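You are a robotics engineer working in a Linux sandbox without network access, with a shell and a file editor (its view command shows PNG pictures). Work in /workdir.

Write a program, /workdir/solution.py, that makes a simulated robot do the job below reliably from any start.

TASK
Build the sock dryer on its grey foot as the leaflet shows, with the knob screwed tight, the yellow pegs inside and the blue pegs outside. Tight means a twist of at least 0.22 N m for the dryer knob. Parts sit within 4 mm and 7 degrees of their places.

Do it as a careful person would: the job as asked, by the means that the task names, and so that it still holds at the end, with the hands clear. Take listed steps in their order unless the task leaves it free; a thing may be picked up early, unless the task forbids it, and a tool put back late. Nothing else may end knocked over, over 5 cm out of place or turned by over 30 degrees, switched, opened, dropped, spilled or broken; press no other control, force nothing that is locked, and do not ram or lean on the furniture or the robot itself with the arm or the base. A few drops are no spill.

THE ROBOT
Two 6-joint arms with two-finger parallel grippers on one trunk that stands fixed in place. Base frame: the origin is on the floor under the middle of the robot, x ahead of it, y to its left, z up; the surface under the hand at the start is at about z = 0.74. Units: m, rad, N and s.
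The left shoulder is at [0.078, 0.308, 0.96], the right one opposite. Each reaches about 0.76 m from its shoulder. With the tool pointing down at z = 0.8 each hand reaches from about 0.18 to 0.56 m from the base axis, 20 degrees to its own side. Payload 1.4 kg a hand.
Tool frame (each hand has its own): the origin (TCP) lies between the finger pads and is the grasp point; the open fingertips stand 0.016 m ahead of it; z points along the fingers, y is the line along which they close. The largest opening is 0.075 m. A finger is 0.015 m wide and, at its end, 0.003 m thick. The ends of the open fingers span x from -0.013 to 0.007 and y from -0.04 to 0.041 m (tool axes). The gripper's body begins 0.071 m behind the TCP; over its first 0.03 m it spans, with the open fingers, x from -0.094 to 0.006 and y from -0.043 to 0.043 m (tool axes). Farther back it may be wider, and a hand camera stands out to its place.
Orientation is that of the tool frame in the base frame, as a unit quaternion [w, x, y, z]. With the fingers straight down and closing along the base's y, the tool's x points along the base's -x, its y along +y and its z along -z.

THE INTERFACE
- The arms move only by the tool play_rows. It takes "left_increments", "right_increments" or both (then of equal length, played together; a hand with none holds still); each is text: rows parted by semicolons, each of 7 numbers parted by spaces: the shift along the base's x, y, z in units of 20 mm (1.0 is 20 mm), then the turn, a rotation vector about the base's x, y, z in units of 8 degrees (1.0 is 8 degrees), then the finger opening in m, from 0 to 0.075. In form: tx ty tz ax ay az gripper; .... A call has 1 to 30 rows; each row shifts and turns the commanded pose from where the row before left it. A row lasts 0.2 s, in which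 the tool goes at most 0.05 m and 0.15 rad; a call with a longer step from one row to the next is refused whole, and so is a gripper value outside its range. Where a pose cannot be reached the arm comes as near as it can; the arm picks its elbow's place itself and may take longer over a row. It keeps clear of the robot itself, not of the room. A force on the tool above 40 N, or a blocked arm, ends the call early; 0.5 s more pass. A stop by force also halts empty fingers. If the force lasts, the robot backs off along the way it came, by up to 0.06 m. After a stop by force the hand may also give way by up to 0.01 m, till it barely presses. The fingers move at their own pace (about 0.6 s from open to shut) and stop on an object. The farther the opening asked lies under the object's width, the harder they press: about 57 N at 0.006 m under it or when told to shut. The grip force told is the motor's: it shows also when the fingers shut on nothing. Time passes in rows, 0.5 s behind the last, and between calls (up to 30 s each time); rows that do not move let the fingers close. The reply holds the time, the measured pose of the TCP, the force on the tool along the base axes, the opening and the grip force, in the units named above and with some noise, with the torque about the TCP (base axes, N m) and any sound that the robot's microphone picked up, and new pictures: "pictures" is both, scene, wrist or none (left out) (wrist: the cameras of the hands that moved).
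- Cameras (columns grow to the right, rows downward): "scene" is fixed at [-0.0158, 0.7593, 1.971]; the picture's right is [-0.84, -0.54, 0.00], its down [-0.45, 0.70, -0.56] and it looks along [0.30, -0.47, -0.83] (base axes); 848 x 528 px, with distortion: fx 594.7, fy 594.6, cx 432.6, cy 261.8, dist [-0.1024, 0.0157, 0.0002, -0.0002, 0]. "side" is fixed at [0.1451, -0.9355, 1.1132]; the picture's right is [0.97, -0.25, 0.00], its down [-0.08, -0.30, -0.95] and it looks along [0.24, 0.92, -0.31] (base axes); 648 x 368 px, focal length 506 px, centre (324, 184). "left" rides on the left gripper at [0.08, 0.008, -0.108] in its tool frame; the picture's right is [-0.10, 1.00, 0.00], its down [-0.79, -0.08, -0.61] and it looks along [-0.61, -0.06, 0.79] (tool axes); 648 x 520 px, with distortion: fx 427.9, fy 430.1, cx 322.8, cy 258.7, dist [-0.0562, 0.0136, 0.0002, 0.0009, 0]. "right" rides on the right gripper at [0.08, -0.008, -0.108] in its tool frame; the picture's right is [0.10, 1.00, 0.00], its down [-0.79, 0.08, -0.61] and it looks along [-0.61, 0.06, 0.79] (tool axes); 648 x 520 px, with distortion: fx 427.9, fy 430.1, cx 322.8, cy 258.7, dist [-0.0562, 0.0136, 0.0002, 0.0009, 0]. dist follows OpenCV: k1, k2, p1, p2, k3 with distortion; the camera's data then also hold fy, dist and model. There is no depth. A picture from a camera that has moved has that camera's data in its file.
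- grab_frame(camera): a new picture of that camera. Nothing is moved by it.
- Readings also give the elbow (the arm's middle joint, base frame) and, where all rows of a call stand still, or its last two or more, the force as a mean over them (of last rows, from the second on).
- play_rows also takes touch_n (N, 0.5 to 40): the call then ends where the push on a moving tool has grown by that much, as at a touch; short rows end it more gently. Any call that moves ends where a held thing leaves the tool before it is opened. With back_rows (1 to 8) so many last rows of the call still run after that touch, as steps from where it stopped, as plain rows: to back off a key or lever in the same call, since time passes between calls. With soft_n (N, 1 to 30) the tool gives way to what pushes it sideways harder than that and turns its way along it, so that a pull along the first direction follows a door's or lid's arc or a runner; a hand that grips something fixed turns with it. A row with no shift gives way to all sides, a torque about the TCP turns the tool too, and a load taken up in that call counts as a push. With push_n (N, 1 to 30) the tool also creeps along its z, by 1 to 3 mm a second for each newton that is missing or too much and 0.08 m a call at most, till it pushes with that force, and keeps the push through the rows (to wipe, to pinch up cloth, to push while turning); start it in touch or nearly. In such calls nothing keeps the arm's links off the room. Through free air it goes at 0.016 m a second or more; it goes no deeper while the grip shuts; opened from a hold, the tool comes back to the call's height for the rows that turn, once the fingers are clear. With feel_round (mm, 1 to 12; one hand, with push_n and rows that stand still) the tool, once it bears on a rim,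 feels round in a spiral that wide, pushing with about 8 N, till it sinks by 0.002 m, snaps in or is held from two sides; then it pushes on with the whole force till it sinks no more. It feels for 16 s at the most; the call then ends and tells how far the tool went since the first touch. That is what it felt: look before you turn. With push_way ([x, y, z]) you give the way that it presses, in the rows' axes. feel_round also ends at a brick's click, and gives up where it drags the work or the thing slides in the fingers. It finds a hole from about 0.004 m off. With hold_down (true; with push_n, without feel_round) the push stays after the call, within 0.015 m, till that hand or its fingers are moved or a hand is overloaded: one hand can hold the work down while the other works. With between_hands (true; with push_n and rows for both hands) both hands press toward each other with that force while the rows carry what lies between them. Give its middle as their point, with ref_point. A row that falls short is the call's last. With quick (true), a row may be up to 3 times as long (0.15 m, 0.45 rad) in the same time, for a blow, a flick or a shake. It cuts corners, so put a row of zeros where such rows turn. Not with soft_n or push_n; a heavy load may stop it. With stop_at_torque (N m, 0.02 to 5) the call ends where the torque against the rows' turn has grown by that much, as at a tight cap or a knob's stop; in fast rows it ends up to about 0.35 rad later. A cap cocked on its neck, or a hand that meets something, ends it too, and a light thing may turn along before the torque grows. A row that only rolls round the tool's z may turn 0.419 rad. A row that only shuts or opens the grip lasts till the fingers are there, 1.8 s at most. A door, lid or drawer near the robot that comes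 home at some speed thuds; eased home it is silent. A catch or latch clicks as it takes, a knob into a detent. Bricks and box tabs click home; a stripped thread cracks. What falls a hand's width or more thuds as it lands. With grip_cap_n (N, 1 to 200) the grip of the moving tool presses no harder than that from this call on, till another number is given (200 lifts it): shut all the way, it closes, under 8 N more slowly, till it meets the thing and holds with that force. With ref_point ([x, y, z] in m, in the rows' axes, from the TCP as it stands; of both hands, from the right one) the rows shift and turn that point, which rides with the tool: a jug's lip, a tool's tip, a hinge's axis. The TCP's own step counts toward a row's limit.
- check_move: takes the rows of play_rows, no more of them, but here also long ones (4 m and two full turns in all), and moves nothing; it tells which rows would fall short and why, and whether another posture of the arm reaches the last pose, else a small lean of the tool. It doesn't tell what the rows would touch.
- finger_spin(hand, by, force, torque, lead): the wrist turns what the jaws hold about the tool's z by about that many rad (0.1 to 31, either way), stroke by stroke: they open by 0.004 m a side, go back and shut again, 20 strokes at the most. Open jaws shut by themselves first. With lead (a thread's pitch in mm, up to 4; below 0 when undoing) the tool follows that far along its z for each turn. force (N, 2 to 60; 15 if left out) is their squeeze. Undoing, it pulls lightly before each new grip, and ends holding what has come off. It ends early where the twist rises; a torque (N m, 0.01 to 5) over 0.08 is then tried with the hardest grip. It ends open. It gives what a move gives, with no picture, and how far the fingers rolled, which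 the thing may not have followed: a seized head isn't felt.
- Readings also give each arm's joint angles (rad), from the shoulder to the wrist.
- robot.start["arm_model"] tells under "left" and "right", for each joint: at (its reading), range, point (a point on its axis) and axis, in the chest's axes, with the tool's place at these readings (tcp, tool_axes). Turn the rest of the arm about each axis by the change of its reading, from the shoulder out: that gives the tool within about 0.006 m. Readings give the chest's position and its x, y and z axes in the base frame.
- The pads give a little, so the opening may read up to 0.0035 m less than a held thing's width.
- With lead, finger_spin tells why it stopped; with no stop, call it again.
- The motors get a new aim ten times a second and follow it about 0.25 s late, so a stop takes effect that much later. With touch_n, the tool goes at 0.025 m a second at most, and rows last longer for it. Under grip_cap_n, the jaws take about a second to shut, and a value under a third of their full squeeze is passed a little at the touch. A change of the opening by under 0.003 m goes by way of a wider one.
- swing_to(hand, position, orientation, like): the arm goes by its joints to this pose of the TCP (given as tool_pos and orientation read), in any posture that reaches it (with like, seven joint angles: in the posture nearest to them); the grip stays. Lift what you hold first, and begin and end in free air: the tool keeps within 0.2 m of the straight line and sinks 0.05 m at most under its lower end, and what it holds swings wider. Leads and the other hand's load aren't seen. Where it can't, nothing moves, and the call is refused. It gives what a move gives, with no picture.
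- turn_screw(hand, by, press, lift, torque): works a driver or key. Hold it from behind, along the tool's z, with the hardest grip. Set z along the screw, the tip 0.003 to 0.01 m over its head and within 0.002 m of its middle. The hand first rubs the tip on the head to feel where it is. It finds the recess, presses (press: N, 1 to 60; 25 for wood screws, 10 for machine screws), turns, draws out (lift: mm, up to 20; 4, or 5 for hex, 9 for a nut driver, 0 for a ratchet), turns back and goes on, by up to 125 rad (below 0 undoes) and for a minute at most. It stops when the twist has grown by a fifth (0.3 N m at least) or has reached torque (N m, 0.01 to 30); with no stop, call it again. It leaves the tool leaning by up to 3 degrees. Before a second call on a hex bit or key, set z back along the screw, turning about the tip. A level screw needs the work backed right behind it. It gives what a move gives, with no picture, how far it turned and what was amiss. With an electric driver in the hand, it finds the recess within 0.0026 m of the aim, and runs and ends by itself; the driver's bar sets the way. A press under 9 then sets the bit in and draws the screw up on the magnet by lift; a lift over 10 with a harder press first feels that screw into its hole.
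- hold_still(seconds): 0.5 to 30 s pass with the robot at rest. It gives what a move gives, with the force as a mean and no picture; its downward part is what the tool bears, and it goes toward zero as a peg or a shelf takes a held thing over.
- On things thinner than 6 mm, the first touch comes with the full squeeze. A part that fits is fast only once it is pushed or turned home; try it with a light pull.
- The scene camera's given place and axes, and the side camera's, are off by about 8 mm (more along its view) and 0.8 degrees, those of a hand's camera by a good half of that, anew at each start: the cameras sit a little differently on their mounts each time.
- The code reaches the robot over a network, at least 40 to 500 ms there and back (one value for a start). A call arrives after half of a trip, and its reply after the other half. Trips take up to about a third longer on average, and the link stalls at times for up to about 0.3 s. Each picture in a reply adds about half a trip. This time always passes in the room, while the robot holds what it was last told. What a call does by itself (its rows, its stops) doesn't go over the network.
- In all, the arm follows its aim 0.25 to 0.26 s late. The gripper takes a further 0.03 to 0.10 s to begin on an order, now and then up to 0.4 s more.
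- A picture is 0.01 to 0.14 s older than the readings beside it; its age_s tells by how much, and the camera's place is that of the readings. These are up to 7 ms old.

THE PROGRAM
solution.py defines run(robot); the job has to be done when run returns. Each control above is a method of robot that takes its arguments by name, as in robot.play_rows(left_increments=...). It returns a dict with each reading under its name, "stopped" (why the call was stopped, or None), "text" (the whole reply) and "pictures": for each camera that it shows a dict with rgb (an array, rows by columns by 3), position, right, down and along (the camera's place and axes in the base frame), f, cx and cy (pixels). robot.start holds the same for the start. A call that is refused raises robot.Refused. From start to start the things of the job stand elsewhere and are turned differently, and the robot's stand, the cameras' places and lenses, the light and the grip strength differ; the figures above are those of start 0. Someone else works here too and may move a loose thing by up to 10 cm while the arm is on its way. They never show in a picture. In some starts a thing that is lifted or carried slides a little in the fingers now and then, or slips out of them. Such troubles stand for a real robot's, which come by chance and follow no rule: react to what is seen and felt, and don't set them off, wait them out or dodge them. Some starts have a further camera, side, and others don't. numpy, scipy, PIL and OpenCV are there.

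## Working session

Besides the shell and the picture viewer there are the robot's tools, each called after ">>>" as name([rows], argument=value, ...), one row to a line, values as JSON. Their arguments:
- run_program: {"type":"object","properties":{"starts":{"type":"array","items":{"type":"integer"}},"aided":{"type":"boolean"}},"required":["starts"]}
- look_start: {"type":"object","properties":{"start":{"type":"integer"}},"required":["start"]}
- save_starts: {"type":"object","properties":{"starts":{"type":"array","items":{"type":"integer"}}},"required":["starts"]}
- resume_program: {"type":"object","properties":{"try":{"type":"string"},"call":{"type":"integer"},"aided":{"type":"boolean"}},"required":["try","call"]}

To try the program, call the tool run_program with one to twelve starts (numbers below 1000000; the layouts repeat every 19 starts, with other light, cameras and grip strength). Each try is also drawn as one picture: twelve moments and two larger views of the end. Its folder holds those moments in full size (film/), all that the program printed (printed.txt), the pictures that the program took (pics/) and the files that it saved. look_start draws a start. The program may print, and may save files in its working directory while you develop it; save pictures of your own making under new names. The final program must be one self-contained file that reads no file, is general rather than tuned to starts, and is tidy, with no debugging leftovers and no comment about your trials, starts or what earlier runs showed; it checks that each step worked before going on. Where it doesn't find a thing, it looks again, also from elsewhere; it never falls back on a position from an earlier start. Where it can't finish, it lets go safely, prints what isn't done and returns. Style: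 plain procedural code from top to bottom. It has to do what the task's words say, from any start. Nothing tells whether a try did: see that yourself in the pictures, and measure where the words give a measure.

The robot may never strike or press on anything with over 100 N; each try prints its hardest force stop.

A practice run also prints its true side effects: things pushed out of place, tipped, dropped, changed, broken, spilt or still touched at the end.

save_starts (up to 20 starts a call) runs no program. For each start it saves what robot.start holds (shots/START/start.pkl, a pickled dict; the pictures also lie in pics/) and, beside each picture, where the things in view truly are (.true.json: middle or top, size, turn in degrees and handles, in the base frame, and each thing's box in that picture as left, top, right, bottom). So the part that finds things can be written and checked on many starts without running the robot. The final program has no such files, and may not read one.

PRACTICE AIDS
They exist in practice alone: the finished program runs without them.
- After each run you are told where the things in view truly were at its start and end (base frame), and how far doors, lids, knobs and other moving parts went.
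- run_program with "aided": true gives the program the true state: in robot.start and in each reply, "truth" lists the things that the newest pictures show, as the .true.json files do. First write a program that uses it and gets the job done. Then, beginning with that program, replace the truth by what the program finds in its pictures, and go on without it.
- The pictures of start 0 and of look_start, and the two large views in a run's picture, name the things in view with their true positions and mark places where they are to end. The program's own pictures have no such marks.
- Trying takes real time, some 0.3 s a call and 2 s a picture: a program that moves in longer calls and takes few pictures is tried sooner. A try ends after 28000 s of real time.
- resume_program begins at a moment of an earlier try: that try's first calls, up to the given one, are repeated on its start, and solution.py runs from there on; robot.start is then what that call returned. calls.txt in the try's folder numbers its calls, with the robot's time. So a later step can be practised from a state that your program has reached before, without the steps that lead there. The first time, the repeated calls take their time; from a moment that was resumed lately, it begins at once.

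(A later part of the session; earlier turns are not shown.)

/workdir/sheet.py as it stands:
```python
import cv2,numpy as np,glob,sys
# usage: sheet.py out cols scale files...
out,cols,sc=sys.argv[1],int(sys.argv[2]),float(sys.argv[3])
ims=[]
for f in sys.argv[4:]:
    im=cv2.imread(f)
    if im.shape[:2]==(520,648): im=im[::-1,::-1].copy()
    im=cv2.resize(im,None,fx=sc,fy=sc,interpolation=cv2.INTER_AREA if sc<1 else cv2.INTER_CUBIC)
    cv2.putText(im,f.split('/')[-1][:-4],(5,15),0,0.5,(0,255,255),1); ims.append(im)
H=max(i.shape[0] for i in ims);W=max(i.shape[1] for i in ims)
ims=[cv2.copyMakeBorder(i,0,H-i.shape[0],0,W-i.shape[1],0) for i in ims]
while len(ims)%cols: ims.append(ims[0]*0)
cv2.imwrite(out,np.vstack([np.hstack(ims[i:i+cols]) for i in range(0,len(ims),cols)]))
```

>>> run_program(starts=[154,155,156,157,158,159,160,161,162,163,164,165])

```text
start 154: the program ran to its end; ended at 1379 s after 710 calls; force stops 0; side effects: none; picture: runs/033_start154/film.png
truly, at the start (base frame, m): dryer foot middle [0.455, 0.058, 0.766], turned 142.0 degrees; drip dish middle [0.318, 0.337, 0.753], turned -94.0 degrees; square post middle [0.539, 0.274, 0.855], turned -75.0 degrees; dryer hub middle [0.501, 0.397, 0.751], turned 36.0 degrees; dryer arm middle [0.22, -0.305, 0.759], turned -86.0 degrees; yellow sock peg middle [0.487, -0.135, 0.788], turned -102.0 degrees; blue sock peg middle [0.534, -0.145, 0.788], turned -102.0 degrees; dryer arm middle [0.268, -0.301, 0.759], turned -86.0 degrees; yellow sock peg middle [0.477, -0.18, 0.788], turned -102.0 degrees; blue sock peg middle [0.524, -0.19, 0.788], turned -102.0 degrees; dryer arm middle [0.257, -0.049, 0.749], turned -162.0 degrees; yellow sock peg middle [0.515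, -0.235, 0.788], turned -102.0 degrees; blue sock peg middle [0.468, -0.225, 0.788], turned -102.0 degrees; dryer arm middle [0.285, -0.141, 0.749], turned 167.0 degrees; yellow sock peg middle [0.506, -0.28, 0.788], turned -102.0 degrees; blue sock peg middle [0.459, -0.27, 0.788], turned -102.0 degrees
truly, at the end (base frame, m): dryer foot middle [0.293, 0.021, 0.766], turned 178.0 degrees; drip dish middle [0.294, 0.022, 0.771], turned -6.0 degrees; square post middle [0.293, 0.021, 0.865], turned 178.0 degrees; dryer hub middle [0.293, 0.021, 0.944], turned -3.0 degrees; dryer arm middle [0.359, 0.018, 0.95], turned -2.0 degrees; yellow sock peg middle [0.356, 0.018, 0.945], turned -2.0 degrees; blue sock peg middle [0.298, 0.123, 0.945], turned -93.0 degrees; dryer arm middle [0.287, -0.044, 0.95], turned -97.0 degrees; yellow sock peg middle [0.287, -0.04, 0.945], turned -97.0 degrees; blue sock peg middle [0.282, -0.08, 0.945], turned -95.0 degrees; dryer arm middle [0.296, 0.087, 0.95], turned 88.0 degrees; yellow sock peg middle [0.232, 0.021, 0.945], turned 0.0 degrees; blue sock peg middle [0.395, 0.016, 0.945], turned 177.0 degrees; dryer arm middle [0.228, 0.021, 0.95], turned -179.0 degrees; yellow sock peg middle [0.296, 0.084, 0.945], turned -93.0 degrees; blue sock peg middle [0.192, 0.021, 0.945], turned -2.0 degrees
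trying again: the arm1 is not where it was
The sock dryer is built.

start 155: the program ran to its end; ended at 1121 s after 653 calls; force stops 0; side effects: none; picture: runs/033_start155/film.png
truly, at the start (base frame, m): dryer foot middle [0.319, 0.019, 0.766], turned 94.0 degrees; drip dish middle [0.269, 0.45, 0.753], turned -95.0 degrees; square post middle [0.475, 0.347, 0.855], turned -111.0 degrees; dryer hub middle [0.654, 0.347, 0.751], turned 57.0 degrees; dryer arm middle [0.2, -0.202, 0.759], turned -74.0 degrees; yellow sock peg middle [0.429, -0.114, 0.788], turned -95.0 degrees; blue sock peg middle [0.477, -0.118, 0.788], turned -95.0 degrees; dryer arm middle [0.246, -0.188, 0.759], turned -74.0 degrees; yellow sock peg middle [0.424, -0.16, 0.788], turned -95.0 degrees; blue sock peg middle [0.472, -0.164, 0.788], turned -95.0 degrees; dryer arm middle [0.386, 0.171, 0.749], turned 32.0 degrees; yellow sock peg middle [0.468, -0.21, 0.788], turned -95.0 degrees; blue sock peg middle [0.42, -0.205, 0.788], turned -95.0 degrees; dryer arm middle [0.424, -0.346, 0.749], turned 169.0 degrees; yellow sock peg middle [0.464, -0.256, 0.788], turned -95.0 degrees; blue sock peg middle [0.416, -0.251, 0.788], turned -95.0 degrees
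truly, at the end (base frame, m): dryer foot middle [0.286, -0.001, 0.766], turned 91.0 degrees; drip dish middle [0.287, 0.0, 0.771], turned -92.0 degrees; square post middle [0.286, -0.001, 0.865], turned -179.0 degrees; dryer hub middle [0.286, -0.001, 0.944], turned 0.0 degrees; dryer arm middle [0.22, -0.001, 0.95], turned -180.0 degrees; yellow sock peg middle [0.282, 0.061, 0.945], turned -87.0 degrees; blue sock peg middle [0.184, -0.001, 0.945], turned -1.0 degrees; dryer arm middle [0.283, -0.067, 0.95], turned -93.0 degrees; yellow sock peg middle [0.284, -0.063, 0.945], turned -91.0 degrees; blue sock peg middle [0.281, -0.103, 0.945], turned -92.0 degrees; dryer arm middle [0.282, 0.064, 0.95], turned 95.0 degrees; yellow sock peg middle [0.224, -0.001, 0.945], turned 0.0 degrees; blue sock peg middle [0.278, 0.1, 0.945], turned -87.0 degrees; dryer arm middle [0.352, -0.001, 0.95], turned 1.0 degrees; yellow sock peg middle [0.349, -0.001, 0.945], turned 1.0 degrees; blue sock peg middle [0.388, -0.001, 0.945], turned 179.0 degrees
The sock dryer is built.

start 156: the program ran to its end; ended at 1200 s after 719 calls; force stops 0; side effects: none; picture: runs/033_start156/film.png
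truly, at the start (base frame, m): dryer foot middle [0.4, 0.062, 0.766], turned -10.0 degrees; drip dish middle [0.265, 0.402, 0.753], turned -94.0 degrees; square post middle [0.516, 0.271, 0.855], turned -62.0 degrees; dryer hub middle [0.592, 0.373, 0.751], turned -64.0 degrees; dryer arm middle [0.256, -0.421, 0.749], turned -4.0 degrees; yellow sock peg middle [0.413, -0.113, 0.788], turned -75.0 degrees; blue sock peg middle [0.46, -0.101, 0.788], turned -75.0 degrees; dryer arm middle [0.227, -0.078, 0.749], turned 80.0 degrees; yellow sock peg middle [0.425, -0.158, 0.788], turned -75.0 degrees; blue sock peg middle [0.472, -0.145, 0.788], turned -75.0 degrees; dryer arm middle [0.292, -0.256, 0.759], turned -88.0 degrees; yellow sock peg middle [0.484, -0.189, 0.788], turned -75.0 degrees; blue sock peg middle [0.437, -0.202, 0.788], turned -75.0 degrees; dryer arm middle [0.304, -0.118, 0.749], turned 71.0 degrees; yellow sock peg middle [0.496, -0.234, 0.788], turned -75.0 degrees; blue sock peg middle [0.449, -0.246, 0.788], turned -75.0 degrees
truly, at the end (base frame, m): dryer foot middle [0.281, 0.018, 0.766], turned -1.0 degrees; drip dish middle [0.28, 0.018, 0.771], turned -91.0 degrees; square post middle [0.28, 0.018, 0.865], turned -92.0 degrees; dryer hub middle [0.281, 0.018, 0.944], turned -92.0 degrees; dryer arm middle [0.215, 0.02, 0.95], turned 178.0 degrees; yellow sock peg middle [0.282, -0.044, 0.945], turned -90.0 degrees; blue sock peg middle [0.383, 0.02, 0.945], turned 1.0 degrees; dryer arm middle [0.346, 0.019, 0.95], turned 2.0 degrees; yellow sock peg middle [0.283, 0.08, 0.945], turned -92.0 degrees; blue sock peg middle [0.284, 0.12, 0.945], turned -91.0 degrees; dryer arm middle [0.282, -0.047, 0.95], turned -88.0 degrees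; yellow sock peg middle [0.343, 0.019, 0.945], turned 2.0 degrees; blue sock peg middle [0.282, -0.084, 0.945], turned -87.0 degrees; dryer arm middle [0.283, 0.084, 0.95], turned 88.0 degrees; yellow sock peg middle [0.219, 0.02, 0.945], turned -3.0 degrees; blue sock peg middle [0.179, 0.022, 0.945], turned -2.0 degrees
The sock dryer is built.

start 157: the program ran to its end; ended at 1226 s after 686 calls; force stops 0; side effects: none; picture: runs/033_start157/film.png
truly, at the start (base frame, m): dryer foot middle [0.344, 0.152, 0.766], turned -94.0 degrees; drip dish middle [0.331, 0.475, 0.753], turned -88.0 degrees; square post middle [0.534, 0.363, 0.855], turned -94.0 degrees; dryer hub middle [0.531, 0.488, 0.751], turned -86.0 degrees; dryer arm middle [0.204, 0.209, 0.749], turned 15.0 degrees; yellow sock peg middle [0.434, -0.032, 0.788], turned -102.0 degrees; blue sock peg middle [0.481, -0.042, 0.788], turned -102.0 degrees; dryer arm middle [0.23, -0.041, 0.749], turned 16.0 degrees; yellow sock peg middle [0.425, -0.077, 0.788], turned -102.0 degrees; blue sock peg middle [0.472, -0.087, 0.788], turned -102.0 degrees; dryer arm middle [0.26, -0.171, 0.759], turned -104.0 degrees; yellow sock peg middle [0.462, -0.132, 0.788], turned -102.0 degrees; blue sock peg middle [0.415, -0.123, 0.788], turned -102.0 degrees; dryer arm middle [0.307, -0.183, 0.759], turned -104.0 degrees; yellow sock peg middle [0.453, -0.177, 0.788], turned -102.0 degrees; blue sock peg middle [0.406, -0.168, 0.788], turned -102.0 degrees
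truly, at the end (base frame, m): dryer foot middle [0.293, 0.043, 0.766], turned -89.0 degrees; drip dish middle [0.292, 0.044, 0.771], turned 4.0 degrees; square post middle [0.292, 0.043, 0.865], turned -89.0 degrees; dryer hub middle [0.293, 0.043, 0.944], turned 180.0 degrees; dryer arm middle [0.358, 0.045, 0.95], turned 2.0 degrees; yellow sock peg middle [0.355, 0.044, 0.945], turned -179.0 degrees; blue sock peg middle [0.191, 0.038, 0.945], turned 3.0 degrees; dryer arm middle [0.293, 0.109, 0.95], turned 90.0 degrees; yellow sock peg middle [0.293, 0.106, 0.945], turned -90.0 degrees; blue sock peg middle [0.395, 0.046, 0.945], turned 179.0 degrees; dryer arm middle [0.292, -0.023, 0.95], turned -90.0 degrees; yellow sock peg middle [0.292, -0.019, 0.945], turned -91.0 degrees; blue sock peg middle [0.293, 0.145, 0.945], turned -91.0 degrees; dryer arm middle [0.227, 0.04, 0.95], turned -177.0 degrees; yellow sock peg middle [0.231, 0.041, 0.945], turned 2.0 degrees; blue sock peg middle [0.292, -0.059, 0.945], turned -91.0 degrees
trying again: the arm3 sits otherwise in the fingers than thought
The sock dryer is built.

start 158: the program ran to its end; ended at 1220 s after 707 calls; force stops 0; side effects: none; picture: runs/033_start158/film.png
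truly, at the start (base frame, m): dryer foot middle [0.449, -0.027, 0.766], turned 22.0 degrees; drip dish middle [0.324, 0.256, 0.753], turned -98.0 degrees; square post middle [0.544, 0.136, 0.855], turned -109.0 degrees; dryer hub middle [0.636, 0.315, 0.751], turned -88.0 degrees; dryer arm middle [0.221, -0.367, 0.759], turned -84.0 degrees; yellow sock peg middle [0.51, -0.214, 0.788], turned -103.0 degrees; blue sock peg middle [0.557, -0.225, 0.788], turned -103.0 degrees; dryer arm middle [0.236, -0.154, 0.749], turned 60.0 degrees; yellow sock peg middle [0.499, -0.259, 0.788], turned -103.0 degrees; blue sock peg middle [0.546, -0.27, 0.788], turned -103.0 degrees; dryer arm middle [0.298, -0.492, 0.749], turned 34.0 degrees; yellow sock peg middle [0.536, -0.315, 0.788], turned -103.0 degrees; blue sock peg middle [0.489, -0.304, 0.788], turned -103.0 degrees; dryer arm middle [0.406, -0.227, 0.746], turned 89.0 degrees; yellow sock peg middle [0.525, -0.36, 0.788], turned -103.0 degrees; blue sock peg middle [0.478, -0.349, 0.788], turned -103.0 degrees
truly, at the end (base frame, m): dryer foot middle [0.291, 0.027, 0.766], turned 1.0 degrees; drip dish middle [0.291, 0.026, 0.771], turned -102.0 degrees; square post middle [0.29, 0.027, 0.865], turned -179.0 degrees; dryer hub middle [0.29, 0.027, 0.944], turned -90.0 degrees; dryer arm middle [0.29, -0.039, 0.95], turned -89.0 degrees; yellow sock peg middle [0.291, 0.089, 0.945], turned -90.0 degrees; blue sock peg middle [0.392, 0.019, 0.945], turned -3.0 degrees; dryer arm middle [0.291, 0.092, 0.95], turned 90.0 degrees; yellow sock peg middle [0.291, -0.035, 0.945], turned -90.0 degrees; blue sock peg middle [0.291, 0.129, 0.945], turned -90.0 degrees; dryer arm middle [0.225, 0.025, 0.95], turned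 -178.0 degrees; yellow sock peg middle [0.352, 0.023, 0.945], turned -4.0 degrees; blue sock peg middle [0.188, 0.024, 0.945], turned 2.0 degrees; dryer arm middle [0.356, 0.022, 0.95], turned -5.0 degrees; yellow sock peg middle [0.228, 0.025, 0.945], turned -1.0 degrees; blue sock peg middle [0.291, -0.075, 0.945], turned -89.0 degrees
trying again: the arm1 is not where it was
trying again: no free way
The sock dryer is built.

start 159: the program ran to its end; ended at 1344 s after 685 calls; force stops 0; side effects: none; picture: runs/033_start159/film.png
truly, at the start (base frame, m): dryer foot middle [0.321, 0.173, 0.766], turned 94.0 degrees; drip dish middle [0.35, 0.502, 0.753], turned -94.0 degrees; square post middle [0.552, 0.388, 0.855], turned -76.0 degrees; dryer hub middle [0.589, 0.485, 0.751], turned 103.0 degrees; dryer arm middle [0.223, -0.163, 0.759], turned -99.0 degrees; yellow sock peg middle [0.467, -0.1, 0.788], turned -95.0 degrees; blue sock peg middle [0.515, -0.104, 0.788], turned -95.0 degrees; dryer arm middle [0.516, 0.085, 0.749], turned 171.0 degrees; yellow sock peg middle [0.463, -0.146, 0.788], turned -95.0 degrees; blue sock peg middle [0.51, -0.15, 0.788], turned -95.0 degrees; dryer arm middle [0.485, -0.007, 0.749], turned 9.0 degrees; yellow sock peg middle [0.506, -0.196, 0.788], turned -95.0 degrees; blue sock peg middle [0.459, -0.192, 0.788], turned -95.0 degrees; dryer arm middle [0.667, -0.195, 0.746], turned -76.0 degrees; yellow sock peg middle [0.502, -0.242, 0.788], turned -95.0 degrees; blue sock peg middle [0.454, -0.237, 0.788], turned -95.0 degrees
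truly, at the end (base frame, m): dryer foot middle [0.292, 0.03, 0.766], turned 88.0 degrees; drip dish middle [0.292, 0.031, 0.771], turned -94.0 degrees; square post middle [0.292, 0.03, 0.865], turned -92.0 degrees; dryer hub middle [0.292, 0.03, 0.944], turned 88.0 degrees; dryer arm middle [0.288, -0.036, 0.95], turned -95.0 degrees; yellow sock peg middle [0.295, 0.092, 0.945], turned -92.0 degrees; blue sock peg middle [0.394, 0.022, 0.945], turned -2.0 degrees; dryer arm middle [0.358, 0.025, 0.95], turned -5.0 degrees; yellow sock peg middle [0.354, 0.025, 0.945], turned -5.0 degrees; blue sock peg middle [0.285, -0.072, 0.945], turned -96.0 degrees; dryer arm middle [0.295, 0.095, 0.95], turned 88.0 degrees; yellow sock peg middle [0.288, -0.032, 0.945], turned -93.0 degrees; blue sock peg middle [0.296, 0.132, 0.945], turned -92.0 degrees; dryer arm middle [0.227, 0.032, 0.95], turned 178.0 degrees; yellow sock peg middle [0.23, 0.032, 0.945], turned -3.0 degrees; blue sock peg middle [0.19, 0.034, 0.945], turned -5.0 degrees
trying again: the arm1 lies otherwise than thought
trying again: the arm1 sits otherwise in the fingers than thought
The sock dryer is built.

start 160: the program ran to its end; ended at 1171 s after 687 calls; force stops 0; side effects: none; picture: runs/033_start160/film.png
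truly, at the start (base frame, m): dryer foot middle [0.482, 0.017, 0.766], turned -179.0 degrees; drip dish middle [0.318, 0.243, 0.753], turned -87.0 degrees; square post middle [0.508, 0.193, 0.855], turned -96.0 degrees; dryer hub middle [0.499, 0.308, 0.751], turned -114.0 degrees; dryer arm middle [0.245, 0.013, 0.749], turned -109.0 degrees; yellow sock peg middle [0.451, -0.2, 0.788], turned -77.0 degrees; blue sock peg middle [0.498, -0.19, 0.788], turned -77.0 degrees; dryer arm middle [0.267, -0.32, 0.759], turned -99.0 degrees; yellow sock peg middle [0.461, -0.245, 0.788], turned -77.0 degrees; blue sock peg middle [0.508, -0.235, 0.788], turned -77.0 degrees; dryer arm middle [0.315, -0.328, 0.759], turned -99.0 degrees; yellow sock peg middle [0.518, -0.279, 0.788], turned -77.0 degrees; blue sock peg middle [0.471, -0.29, 0.788], turned -77.0 degrees; dryer arm middle [0.338, -0.008, 0.749], turned -61.0 degrees; yellow sock peg middle [0.528, -0.324, 0.788], turned -77.0 degrees; blue sock peg middle [0.481, -0.335, 0.788], turned -77.0 degrees
truly, at the end (base frame, m): dryer foot middle [0.293, 0.024, 0.766], turned -179.0 degrees; drip dish middle [0.293, 0.024, 0.771], turned -85.0 degrees; square post middle [0.293, 0.024, 0.865], turned -178.0 degrees; dryer hub middle [0.293, 0.024, 0.944], turned -179.0 degrees; dryer arm middle [0.359, 0.024, 0.95], turned 1.0 degrees; yellow sock peg middle [0.295, 0.086, 0.945], turned 87.0 degrees; blue sock peg middle [0.297, 0.126, 0.945], turned -90.0 degrees; dryer arm middle [0.228, 0.025, 0.95], turned 178.0 degrees; yellow sock peg middle [0.291, -0.038, 0.945], turned 89.0 degrees; blue sock peg middle [0.396, 0.025, 0.945], turned 1.0 degrees; dryer arm middle [0.291, -0.042, 0.95], turned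 -93.0 degrees; yellow sock peg middle [0.355, 0.024, 0.945], turned 0.0 degrees; blue sock peg middle [0.191, 0.026, 0.945], turned -2.0 degrees; dryer arm middle [0.295, 0.089, 0.95], turned 87.0 degrees; yellow sock peg middle [0.231, 0.025, 0.945], turned -1.0 degrees; blue sock peg middle [0.289, -0.078, 0.945], turned 87.0 degrees
trying again: the dish is not where it was
The sock dryer is built.

start 161: the program ran to its end; ended at 1212 s after 675 calls; force stops 0; side effects: none; picture: runs/033_start161/film.png
truly, at the start (base frame, m): dryer foot middle [0.276, 0.086, 0.766], turned 171.0 degrees; drip dish middle [0.264, 0.32, 0.753], turned -93.0 degrees; square post middle [0.481, 0.202, 0.855], turned -103.0 degrees; dryer hub middle [0.456, 0.297, 0.751], turned -116.0 degrees; dryer arm middle [0.502, -0.099, 0.749], turned 75.0 degrees; yellow sock peg middle [0.394, -0.254, 0.788], turned -85.0 degrees; blue sock peg middle [0.442, -0.25, 0.788], turned -85.0 degrees; dryer arm middle [0.202, -0.388, 0.749], turned -35.0 degrees; yellow sock peg middle [0.398, -0.3, 0.788], turned -85.0 degrees; blue sock peg middle [0.446, -0.296, 0.788], turned -85.0 degrees; dryer arm middle [0.257, -0.254, 0.759], turned -96.0 degrees; yellow sock peg middle [0.449, -0.342, 0.788], turned -85.0 degrees; blue sock peg middle [0.402, -0.346, 0.788], turned -85.0 degrees; dryer arm middle [0.36, -0.127, 0.749], turned -176.0 degrees; yellow sock peg middle [0.453, -0.388, 0.788], turned -85.0 degrees; blue sock peg middle [0.405, -0.392, 0.788], turned -85.0 degrees
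truly, at the end (base frame, m): dryer foot middle [0.296, 0.032, 0.766], turned 178.0 degrees; drip dish middle [0.295, 0.032, 0.771], turned -96.0 degrees; square post middle [0.296, 0.032, 0.865], turned 178.0 degrees; dryer hub middle [0.296, 0.032, 0.944], turned 177.0 degrees; dryer arm middle [0.231, 0.039, 0.95], turned 173.0 degrees; yellow sock peg middle [0.292, -0.03, 0.945], turned -94.0 degrees; blue sock peg middle [0.29, -0.07, 0.945], turned -94.0 degrees; dryer arm middle [0.361, 0.031, 0.95], turned 0.0 degrees; yellow sock peg middle [0.234, 0.038, 0.945], turned -5.0 degrees; blue sock peg middle [0.398, 0.031, 0.945], turned 1.0 degrees; dryer arm middle [0.292, -0.034, 0.95], turned -93.0 degrees; yellow sock peg middle [0.299, 0.094, 0.945], turned 86.0 degrees; blue sock peg middle [0.301, 0.134, 0.945], turned 87.0 degrees; dryer arm middle [0.299, 0.097, 0.95], turned 87.0 degrees; yellow sock peg middle [0.358, 0.031, 0.945], turned -2.0 degrees; blue sock peg middle [0.195, 0.043, 0.945], turned -8.0 degrees
The sock dryer is built.

start 162: the program ran to its end; ended at 1267 s after 674 calls; force stops 0; side effects: none; picture: runs/033_start162/film.png
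truly, at the start (base frame, m): dryer foot middle [0.335, -0.021, 0.766], turned 6.0 degrees; drip dish middle [0.26, 0.358, 0.753], turned -91.0 degrees; square post middle [0.463, 0.349, 0.855], turned -79.0 degrees; dryer hub middle [0.408, 0.154, 0.751], turned 66.0 degrees; dryer arm middle [0.298, -0.417, 0.749], turned -68.0 degrees; yellow sock peg middle [0.431, -0.16, 0.788], turned -90.0 degrees; blue sock peg middle [0.479, -0.16, 0.788], turned -90.0 degrees; dryer arm middle [0.216, -0.181, 0.759], turned -80.0 degrees; yellow sock peg middle [0.431, -0.206, 0.788], turned -90.0 degrees; blue sock peg middle [0.479, -0.206, 0.788], turned -90.0 degrees; dryer arm middle [0.264, -0.173, 0.759], turned -80.0 degrees; yellow sock peg middle [0.479, -0.252, 0.788], turned -90.0 degrees; blue sock peg middle [0.431, -0.252, 0.788], turned -90.0 degrees; dryer arm middle [0.342, -0.303, 0.749], turned 111.0 degrees; yellow sock peg middle [0.479, -0.298, 0.788], turned -90.0 degrees; blue sock peg middle [0.431, -0.298, 0.788], turned -90.0 degrees
truly, at the end (base frame, m): dryer foot middle [0.294, 0.015, 0.766], turned 0.0 degrees; drip dish middle [0.293, 0.015, 0.771], turned -91.0 degrees; square post middle [0.294, 0.015, 0.865], turned -90.0 degrees; dryer hub middle [0.294, 0.015, 0.944], turned 90.0 degrees; dryer arm middle [0.228, 0.017, 0.95], turned 179.0 degrees; yellow sock peg middle [0.232, 0.016, 0.945], turned -1.0 degrees; blue sock peg middle [0.396, 0.016, 0.945], turned 179.0 degrees; dryer arm middle [0.359, 0.015, 0.95], turned 0.0 degrees; yellow sock peg middle [0.295, -0.047, 0.945], turned -89.0 degrees; blue sock peg middle [0.295, 0.117, 0.945], turned -90.0 degrees; dryer arm middle [0.294, -0.05, 0.95], turned -89.0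 degrees; yellow sock peg middle [0.356, 0.015, 0.945], turned 0.0 degrees; blue sock peg middle [0.295, -0.087, 0.945], turned -89.0 degrees; dryer arm middle [0.294, 0.081, 0.95], turned 90.0 degrees; yellow sock peg middle [0.295, 0.077, 0.945], turned 90.0 degrees; blue sock peg middle [0.192, 0.017, 0.945], turned -1.0 degrees
trying again: the knob is not where it was
The sock dryer is built.

start 163: the program ran to its end; ended at 2755 s after 949 calls; force stops 0; side effects: none; picture: runs/033_start163/film.png
truly, at the start (base frame, m): dryer foot middle [0.43, 0.008, 0.766], turned 93.0 degrees; drip dish middle [0.266, 0.265, 0.753], turned -88.0 degrees; square post middle [0.487, 0.196, 0.855], turned -102.0 degrees; dryer hub middle [0.244, 0.085, 0.751], turned 32.0 degrees; dryer arm middle [0.181, -0.346, 0.759], turned -90.0 degrees; yellow sock peg middle [0.455, -0.303, 0.788], turned -96.0 degrees; blue sock peg middle [0.503, -0.309, 0.788], turned -96.0 degrees; dryer arm middle [0.339, -0.475, 0.746], turned -134.0 degrees; yellow sock peg middle [0.45, -0.349, 0.788], turned -96.0 degrees; blue sock peg middle [0.498, -0.354, 0.788], turned -96.0 degrees; dryer arm middle [0.255, -0.221, 0.749], turned 35.0 degrees; yellow sock peg middle [0.493, -0.4, 0.788], turned -96.0 degrees; blue sock peg middle [0.445, -0.395, 0.788], turned -96.0 degrees; dryer arm middle [0.392, -0.165, 0.749], turned -99.0 degrees; yellow sock peg middle [0.488, -0.446, 0.788], turned -96.0 degrees; blue sock peg middle [0.44, -0.441, 0.788], turned -96.0 degrees
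truly, at the end (base frame, m): dryer foot middle [0.287, 0.02, 0.766], turned 89.0 degrees; drip dish middle [0.286, 0.02, 0.771], turned -90.0 degrees; square post middle [0.287, 0.02, 0.865], turned -91.0 degrees; dryer hub middle [0.287, 0.02, 0.944], turned 87.0 degrees; dryer arm middle [0.353, 0.017, 0.95], turned -3.0 degrees; yellow sock peg middle [0.4, -0.052, 0.765], turned -34.0 degrees; blue sock peg middle [0.502, -0.309, 0.788], turned -96.0 degrees; dryer arm middle [0.284, -0.046, 0.95], turned -93.0 degrees; yellow sock peg middle [0.225, 0.023, 0.945], turned -2.0 degrees; blue sock peg middle [0.497, -0.354, 0.788], turned -96.0 degrees; dryer arm middle [0.221, 0.023, 0.95], turned 177.0 degrees; yellow sock peg middle [0.349, 0.017, 0.945], turned -3.0 degrees; blue sock peg middle [0.444, -0.395, 0.788], turned -96.0 degrees; dryer arm middle [0.29, 0.086, 0.95], turned 87.0 degrees; yellow sock peg middle [0.284, -0.043, 0.945], turned 87.0 degrees; blue sock peg middle [0.439, -0.44, 0.788], turned -96.0 degrees
trying again: the arm3 is not where it was
trying again: the arm3 slipped out of the right hand
trying again: the yellow7 slipped out of the right hand
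not found so far: yellow
not found so far: yellow
trying again: no yellow at hand
not found so far: yellow
trying again: no yellow at hand
not found so far: yellow
trying again: no yellow at hand
not found so far: yellow
trying again: no yellow at hand
trying again: no yellow at hand
not found so far: yellow
trying again: the yellow2 is not where it was
not found so far: yellow
trying again: no yellow at hand
not found so far: yellow
trying again: no yellow at hand
not found so far: yellow
trying again: no yellow at hand
not found so far: yellow
trying again: no yellow at hand
not found so far: yellow
trying again: no yellow at hand
not found so far: yellow
trying again: no yellow at hand
trying again: no yellow at hand
trying again: the yellow2 is not where it was
trying again: could not grip the yellow2
trying again: the yellow2 is not where it was
Not done: yellow 4, blue 1, blue 2, blue 3, blue 4, the last look

start 164: the program ran to its end; ended at 1243 s after 708 calls; force stops 0; side effects: none; picture: runs/033_start164/film.png
truly, at the start (base frame, m): dryer foot middle [0.284, 0.062, 0.766], turned -38.0 degrees; drip dish middle [0.293, 0.362, 0.753], turned -92.0 degrees; square post middle [0.477, 0.25, 0.855], turned -97.0 degrees; dryer hub middle [0.46, 0.471, 0.751], turned 93.0 degrees; dryer arm middle [0.211, -0.099, 0.749], turned -177.0 degrees; yellow sock peg middle [0.437, -0.18, 0.788], turned -93.0 degrees; blue sock peg middle [0.485, -0.183, 0.788], turned -93.0 degrees; dryer arm middle [0.427, -0.446, 0.749], turned 101.0 degrees; yellow sock peg middle [0.434, -0.226, 0.788], turned -93.0 degrees; blue sock peg middle [0.482, -0.228, 0.788], turned -93.0 degrees; dryer arm middle [0.314, -0.3, 0.759], turned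 -92.0 degrees; yellow sock peg middle [0.48, -0.274, 0.788], turned -93.0 degrees; blue sock peg middle [0.432, -0.272, 0.788], turned -93.0 degrees; dryer arm middle [0.461, -0.114, 0.749], turned 7.0 degrees; yellow sock peg middle [0.477, -0.32, 0.788], turned -93.0 degrees; blue sock peg middle [0.429, -0.317, 0.788], turned -93.0 degrees
truly, at the end (base frame, m): dryer foot middle [0.288, 0.023, 0.766], turned -2.0 degrees; drip dish middle [0.288, 0.023, 0.771], turned -14.0 degrees; square post middle [0.288, 0.023, 0.865], turned -93.0 degrees; dryer hub middle [0.288, 0.023, 0.944], turned -94.0 degrees; dryer arm middle [0.293, 0.088, 0.95], turned 85.0 degrees; yellow sock peg middle [0.293, 0.084, 0.945], turned -94.0 degrees; blue sock peg middle [0.296, 0.124, 0.945], turned -93.0 degrees; dryer arm middle [0.222, 0.027, 0.95], turned 176.0 degrees; yellow sock peg middle [0.226, 0.027, 0.945], turned -3.0 degrees; blue sock peg middle [0.28, -0.079, 0.945], turned -93.0 degrees; dryer arm middle [0.283, -0.043, 0.95], turned -94.0 degrees; yellow sock peg middle [0.283, -0.039, 0.945], turned -94.0 degrees; blue sock peg middle [0.186, 0.029, 0.945], turned -4.0 degrees; dryer arm middle [0.353, 0.019, 0.95], turned -4.0 degrees; yellow sock peg middle [0.35, 0.019, 0.945], turned -4.0 degrees; blue sock peg middle [0.389, 0.016, 0.945], turned -4.0 degrees
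trying again: could not grip the arm0
The sock dryer is built.

start 165: the program ran to its end; ended at 1519 s after 778 calls; force stops 0; side effects: none; picture: runs/033_start165/film.png
truly, at the start (base frame, m): dryer foot middle [0.385, 0.147, 0.766], turned 41.0 degrees; drip dish middle [0.389, 0.435, 0.753], turned -97.0 degrees; square post middle [0.58, 0.392, 0.855], turned -83.0 degrees; dryer hub middle [0.68, 0.53, 0.751], turned 62.0 degrees; dryer arm middle [0.285, -0.212, 0.759], turned -101.0 degrees; yellow sock peg middle [0.527, -0.155, 0.788], turned -88.0 degrees; blue sock peg middle [0.574, -0.153, 0.788], turned -88.0 degrees; dryer arm middle [0.433, -0.032, 0.749], turned 177.0 degrees; yellow sock peg middle [0.528, -0.201, 0.788], turned -88.0 degrees; blue sock peg middle [0.576, -0.199, 0.788], turned -88.0 degrees; dryer arm middle [0.379, -0.23, 0.759], turned -101.0 degrees; yellow sock peg middle [0.577, -0.245, 0.788], turned -88.0 degrees; blue sock peg middle [0.529, -0.247, 0.788], turned -88.0 degrees; dryer arm middle [0.427, -0.238, 0.759], turned -101.0 degrees; yellow sock peg middle [0.579, -0.291, 0.788], turned -88.0 degrees; blue sock peg middle [0.531, -0.293, 0.788], turned -88.0 degrees
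truly, at the end (base frame, m): dryer foot middle [0.303, 0.028, 0.766], turned -2.0 degrees; drip dish middle [0.303, 0.028, 0.771], turned -103.0 degrees; square post middle [0.303, 0.028, 0.865], turned -93.0 degrees; dryer hub middle [0.303, 0.028, 0.944], turned -93.0 degrees; dryer arm middle [0.238, 0.035, 0.95], turned 172.0 degrees; yellow sock peg middle [0.309, 0.089, 0.945], turned -97.0 degrees; blue sock peg middle [0.297, -0.074, 0.945], turned -93.0 degrees; dryer arm middle [0.31, 0.093, 0.95], turned 83.0 degrees; yellow sock peg middle [0.241, 0.035, 0.945], turned -8.0 degrees; blue sock peg middle [0.405, 0.021, 0.945], turned -3.0 degrees; dryer arm middle [0.368, 0.024, 0.95], turned -3.0 degrees; yellow sock peg middle [0.299, -0.034, 0.945], turned -93.0 degrees; blue sock peg middle [0.202, 0.04, 0.945], turned -8.0 degrees; dryer arm middle [0.299, -0.038, 0.95], turned -93.0 degrees; yellow sock peg middle [0.365, 0.024, 0.945], turned -4.0 degrees; blue sock peg middle [0.315, 0.129, 0.945], turned 84.0 degrees
trying again: the hub is not where it was
trying again: the arm3 sits otherwise in the fingers than thought
trying again: the arm3 sits otherwise in the fingers than thought
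trying again: the arm3 sits otherwise in the fingers than thought
trying again: the arm3 sits otherwise in the fingers than thought
trying again: the arm3 sits otherwise in the fingers than thought
trying again: the arm3 sits otherwise in the fingers than thought
trying again: the arm3 sits otherwise in the fingers than thought
trying again: cannot reach the place of the arm
trying again: the arm3 sits otherwise in the fingers than thought
trying again: the arm3 sits otherwise in the fingers than thought
The sock dryer is built.
```

```bash
cd /workdir; F=""; for s in 154 155 156 157 158 159 160 161 162 163 164 165; do F="$F $(ls runs/033_start$s/pics/*.png | sort -V | tail -1)"; done; echo $F; python sheet.py v/end033.png 4 0.7 $F; ls runs/033_start163/film | tr '\n' ' '; ls runs/033_start163/pics/*.png | sort -V | tail -30 | xargs -n1 basename | tr '\n' ' '
```

```text
runs/033_start154/pics/765_right.png runs/033_start155/pics/704_right.png runs/033_start156/pics/774_right.png runs/033_start157/pics/741_left.png runs/033_start158/pics/762_right.png runs/033_start159/pics/743_right.png runs/033_start160/pics/739_right.png runs/033_start161/pics/726_right.png runs/033_start162/pics/728_right.png runs/033_start163/pics/1019_right.png runs/033_start164/pics/760_right.png runs/033_start165/pics/837_right.png
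00_0s.png 01_68s.png 02_122s.png 03_251s.png 04_391s.png 05_610s.png 06_842s.png 07_1041s.png 08_1310s.png 09_1836s.png 10_2279s.png 11_2755s.png 939_left.png 941_right.png 945_right.png 947_right.png 949_right.png 951_right.png 954_right.png 956_left.png 959_right.png 961_left.png 963_left.png 965_right.png 967_right.png 969_right.png 973_right.png 975_right.png 977_right.png 979_right.png 981_right.png 983_right.png 985_right.png 989_right.png 992_right.png 993_right.png 996_left.png 1001_right.png 1011_right.png 1014_right.png 1017_right.png 1019_right.png 
```

View /workdir/v/end033.png

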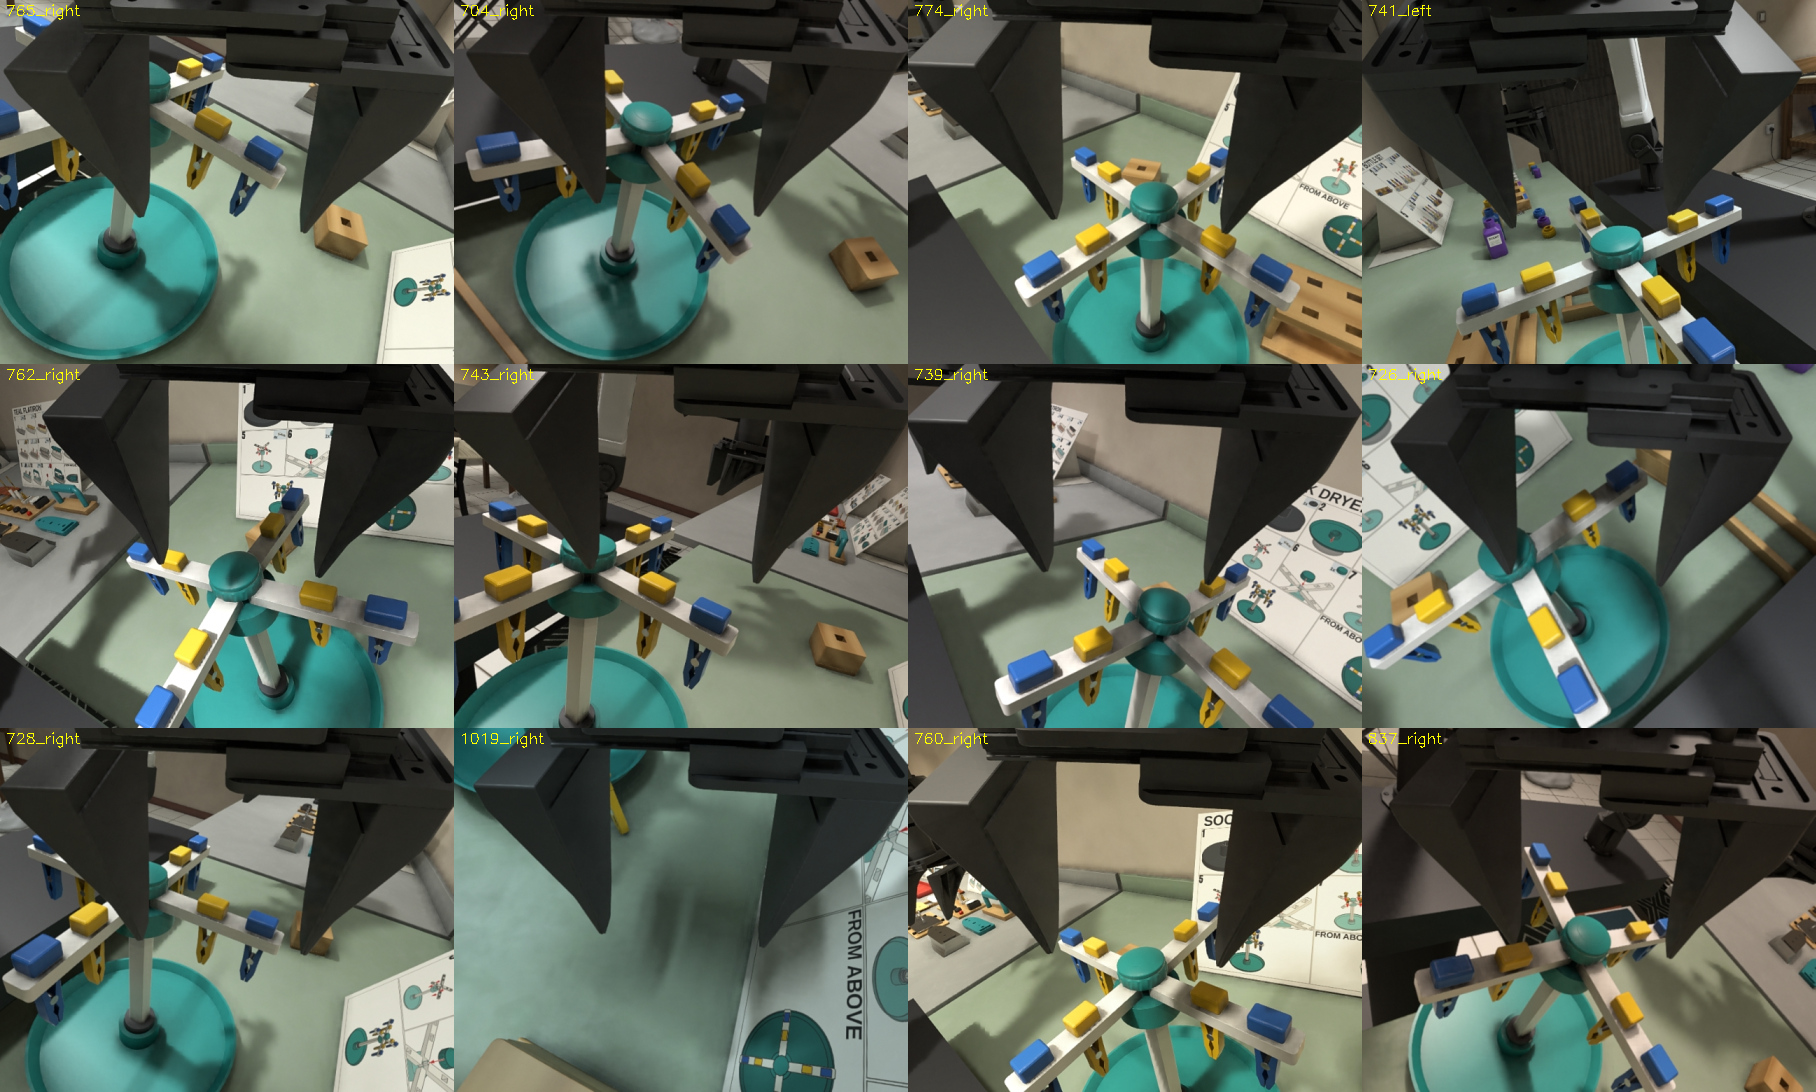

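View /workdir/runs/033_start163/film.png

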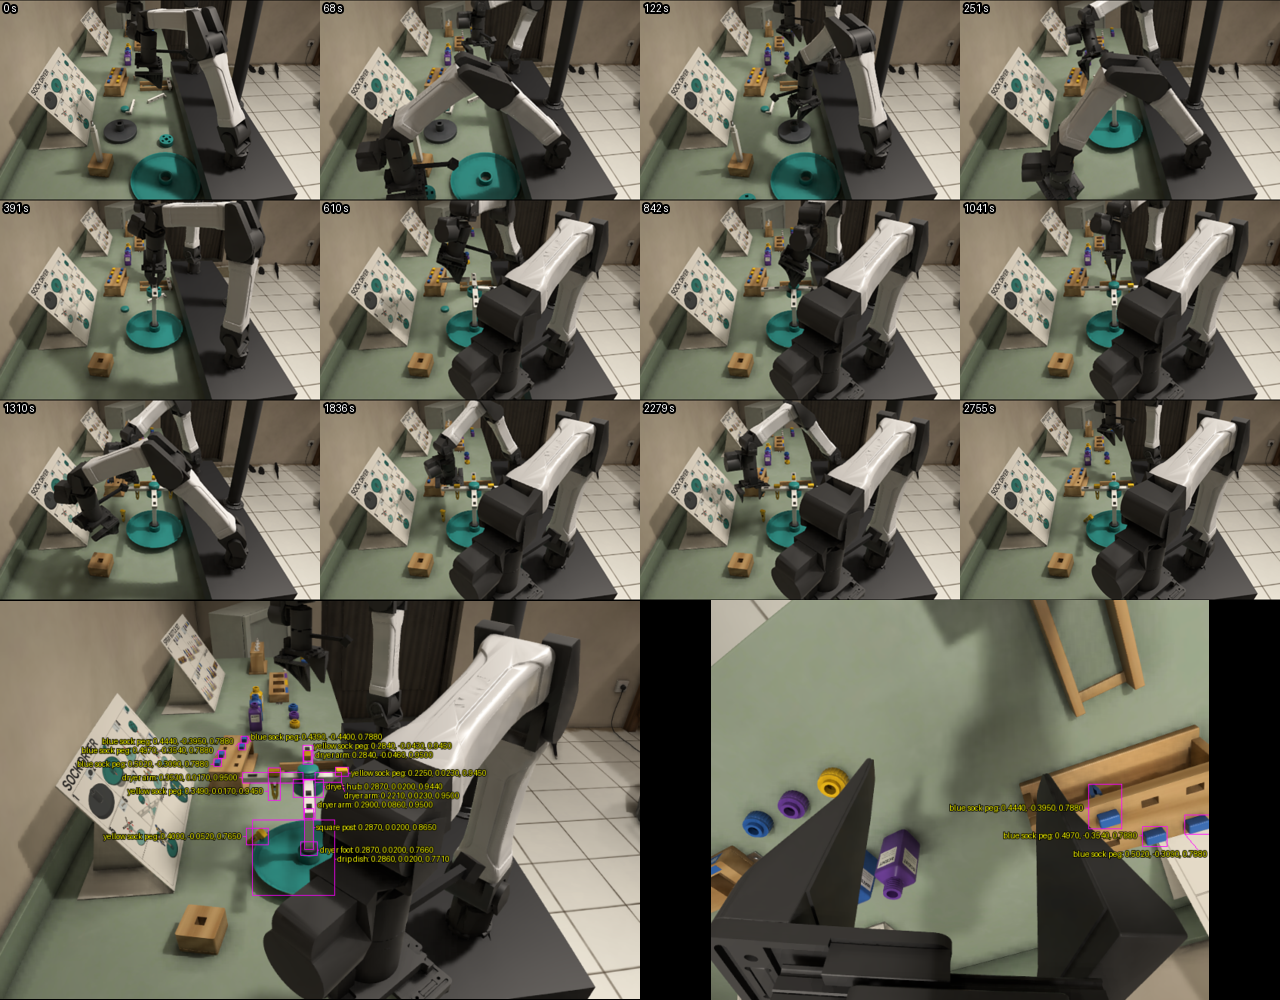

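```bash
cd /workdir; python - <<'EOF'
import cv2,glob,json,numpy as np,os
fs=sorted(glob.glob('runs/033_start163/pics/*.png'),key=lambda f:int(os.path.basename(f).split('_')[0]))
fs=[f for f in fs if int(os.path.basename(f).split('_')[0])>660]
sel=fs[::max(1,len(fs)//11)][:11]+fs[-5:]
os.system('python sheet.py v/f163.png 4 0.65 '+' '.join(sel))
EOF
cmp solution.py solution_033_final.py && echo same; grep -n "def tighten" -A42 solution.py; grep -n "#" solution.py | grep -v -- "-----" | cut -c1-170
```

```text
same
2674:def tighten():
2675-    """Turns the knob down stroke by stroke till it holds the twist."""
2676-    table, knob = grips('knob'), PARTS['knob']
2677-    some = np.nonzero(np.isfinite(table['placing']))[0]
2678-    costs = {hand: placing_costs(hand, 'knob', table['pose'][some], table['width'][some] + 0.006,
2679-                                 (table['cost'] + table['placing'])[some],
2680-                                 [knob['T']])[:, 0] for hand in SIDE}
2681-    hand = min(SIDE, key=lambda h: costs[h].min() + 0.5 * parked(h))
2682-    if not np.isfinite(costs[hand].min()):
2683-        raise Trouble('cannot reach the knob')
2684-    grip, opening = table['pose'][some[costs[hand].argmin()]], table['width'][0] + 0.014
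2685-    park(OTHER[hand])
2686-    set_opening(hand, opening)
2687-    travel(hand, knob['T'] @ grip @ shift(-UP * STANDOFF))
2688-    found = observe(take_picture(hand), 'hub', [0.004] * 3 + [0.015, 0.015, 0.06])
2689-    if found['match'] < 0.5:
2690-        find_dryer()
2691-        raise Trouble('cannot see the hub')
2692-    set_pose('hub', shift(found['T'][:3, 3]) @ turn(2, heading(found['T'])))
2693-    axis, twists = knob['T'], [0]
2694-    slide_to(hand, axis @ shift(UP * 0.003) @ grip, free=False)
2695-    for _ in range(30):
2696-        fingers(hand, 0)
2697-        if HANDS[hand]['width'] < 0.033:
2698-            lose('knob')
2699-            raise Trouble('the knob has left the stud')
2700-        path = round_the_stud(hand, axis, grip, np.linspace(0, STROKE, 22)[[*range(1, 22), 21]], -0.003)
2701-        if follow({hand: path}, free=False, stop_at_torque=0.3):
2702-            twists.append(lean_on_knob(hand, axis, grip))
2703-        turned = -heading(inv(axis) @ tool(hand) @ inv(grip))
2704-        relax(hand, opening)
2705-        if twists[-1] > TIGHT or sum(t > 0.75 * TIGHT for t in twists) >= 3:
2706-            break
2707-        follow({hand: paced(hand, round_the_stud(hand, axis, grip, np.linspace(turned, 0, 12), 0.002))})
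2708-    slide_to(hand, tool(hand) @ shift(-UP * STANDOFF))
2709-    height = lowest_seen(take_picture(hand), 'knob', 0.0035)
2710-    find_dryer()
2711-    if max(twists) < 0.75 * TIGHT and 0.006 < height < np.inf:
2712-        knob.update(state='loose', T=knob['T'] @ shift(UP * height))
2713-        raise Trouble('the knob has not caught the thread')
2714-    if max(twists) < 0.75 * TIGHT or height > 0.0035:
2715-        raise Trouble('the knob is not tight yet')
2716-    knob['twist'] = max(twists)
160:# An edge row holds: point, direction, the normals of its two faces, rounding radius, type, colour.
375:PLATE = (-30, 0, 192, 437, 796, 862)   # the robot's own
396:# joint zeros, joint gains, joint terms that only turn the tool, tool shift and turn, base shift and turn
401:STATE = {}   # the robot and its last reply
402:HANDS = {}   # for each hand: readings, last command, calibration, what it holds
403:PARTS = {}   # for each thing on the table: kind, pose, what it rests on
866:# Each thing at rest has a mark. All sightings of all marks give the arms' errors and the marks' poses together.
952:# The hand and what it holds are balls (x, y, z, radius); all else is blocks.
965:# the table, the wall, the robot's plate, column and shoulders, and the neighbours' things to the left and right
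972:DRAWN_IN = np.array([0, -0.15, 1.5, 1.0, 1.57, 0])   # joint angles that hold the hand high
1201:# What gives a kind away from above: colours, their height, and patches (x, y, hx, hy) of them; hy = 0 is a disc.
1492:# The large things come first: they calibrate the arms for the small ones.
1620:AWKWARD = 5.0   # the cost of a grip across the corners; it only serves to move a thing to a better spot
1683:# For each kind: how deep it goes into its place, the point that goes in first, and the tool's best lean for that.
1884:# Poses in which a part looks much the same.
2007:            if first and seat is not None and fitted('hub'):   # the dryer may have been drawn along
2149:        least = 35 if part['kind'] in HEADS else 15   # a peg's head alone doesn't show how the peg is turned
2157:    if part['kind'] == 'post':   # only its shoulder shows how far it has slid along itself
2245:# What sits on a thing tells of its pose too, but for this play.
2272:        elif name == 'foot':   # the dish alone doesn't tell where the socket is
2307:    # A picture tells little about distance, unless the thing has plainly slid.
2388:# How high over its place a part may look and still count as fitted; the knob is screwed down afterwards.
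2563:    if name == 'post':   # little of the foot shows, so its dish is fitted with it
2616:    # A flat view doesn't show how the socket is turned.
2631:TIGHT = 0.45   # as the motors read it: the 0.22 N m that is asked for, the joints' own friction and a reserve
3042:TIME_LIMIT = 3000   # seconds on the robot's clock
```

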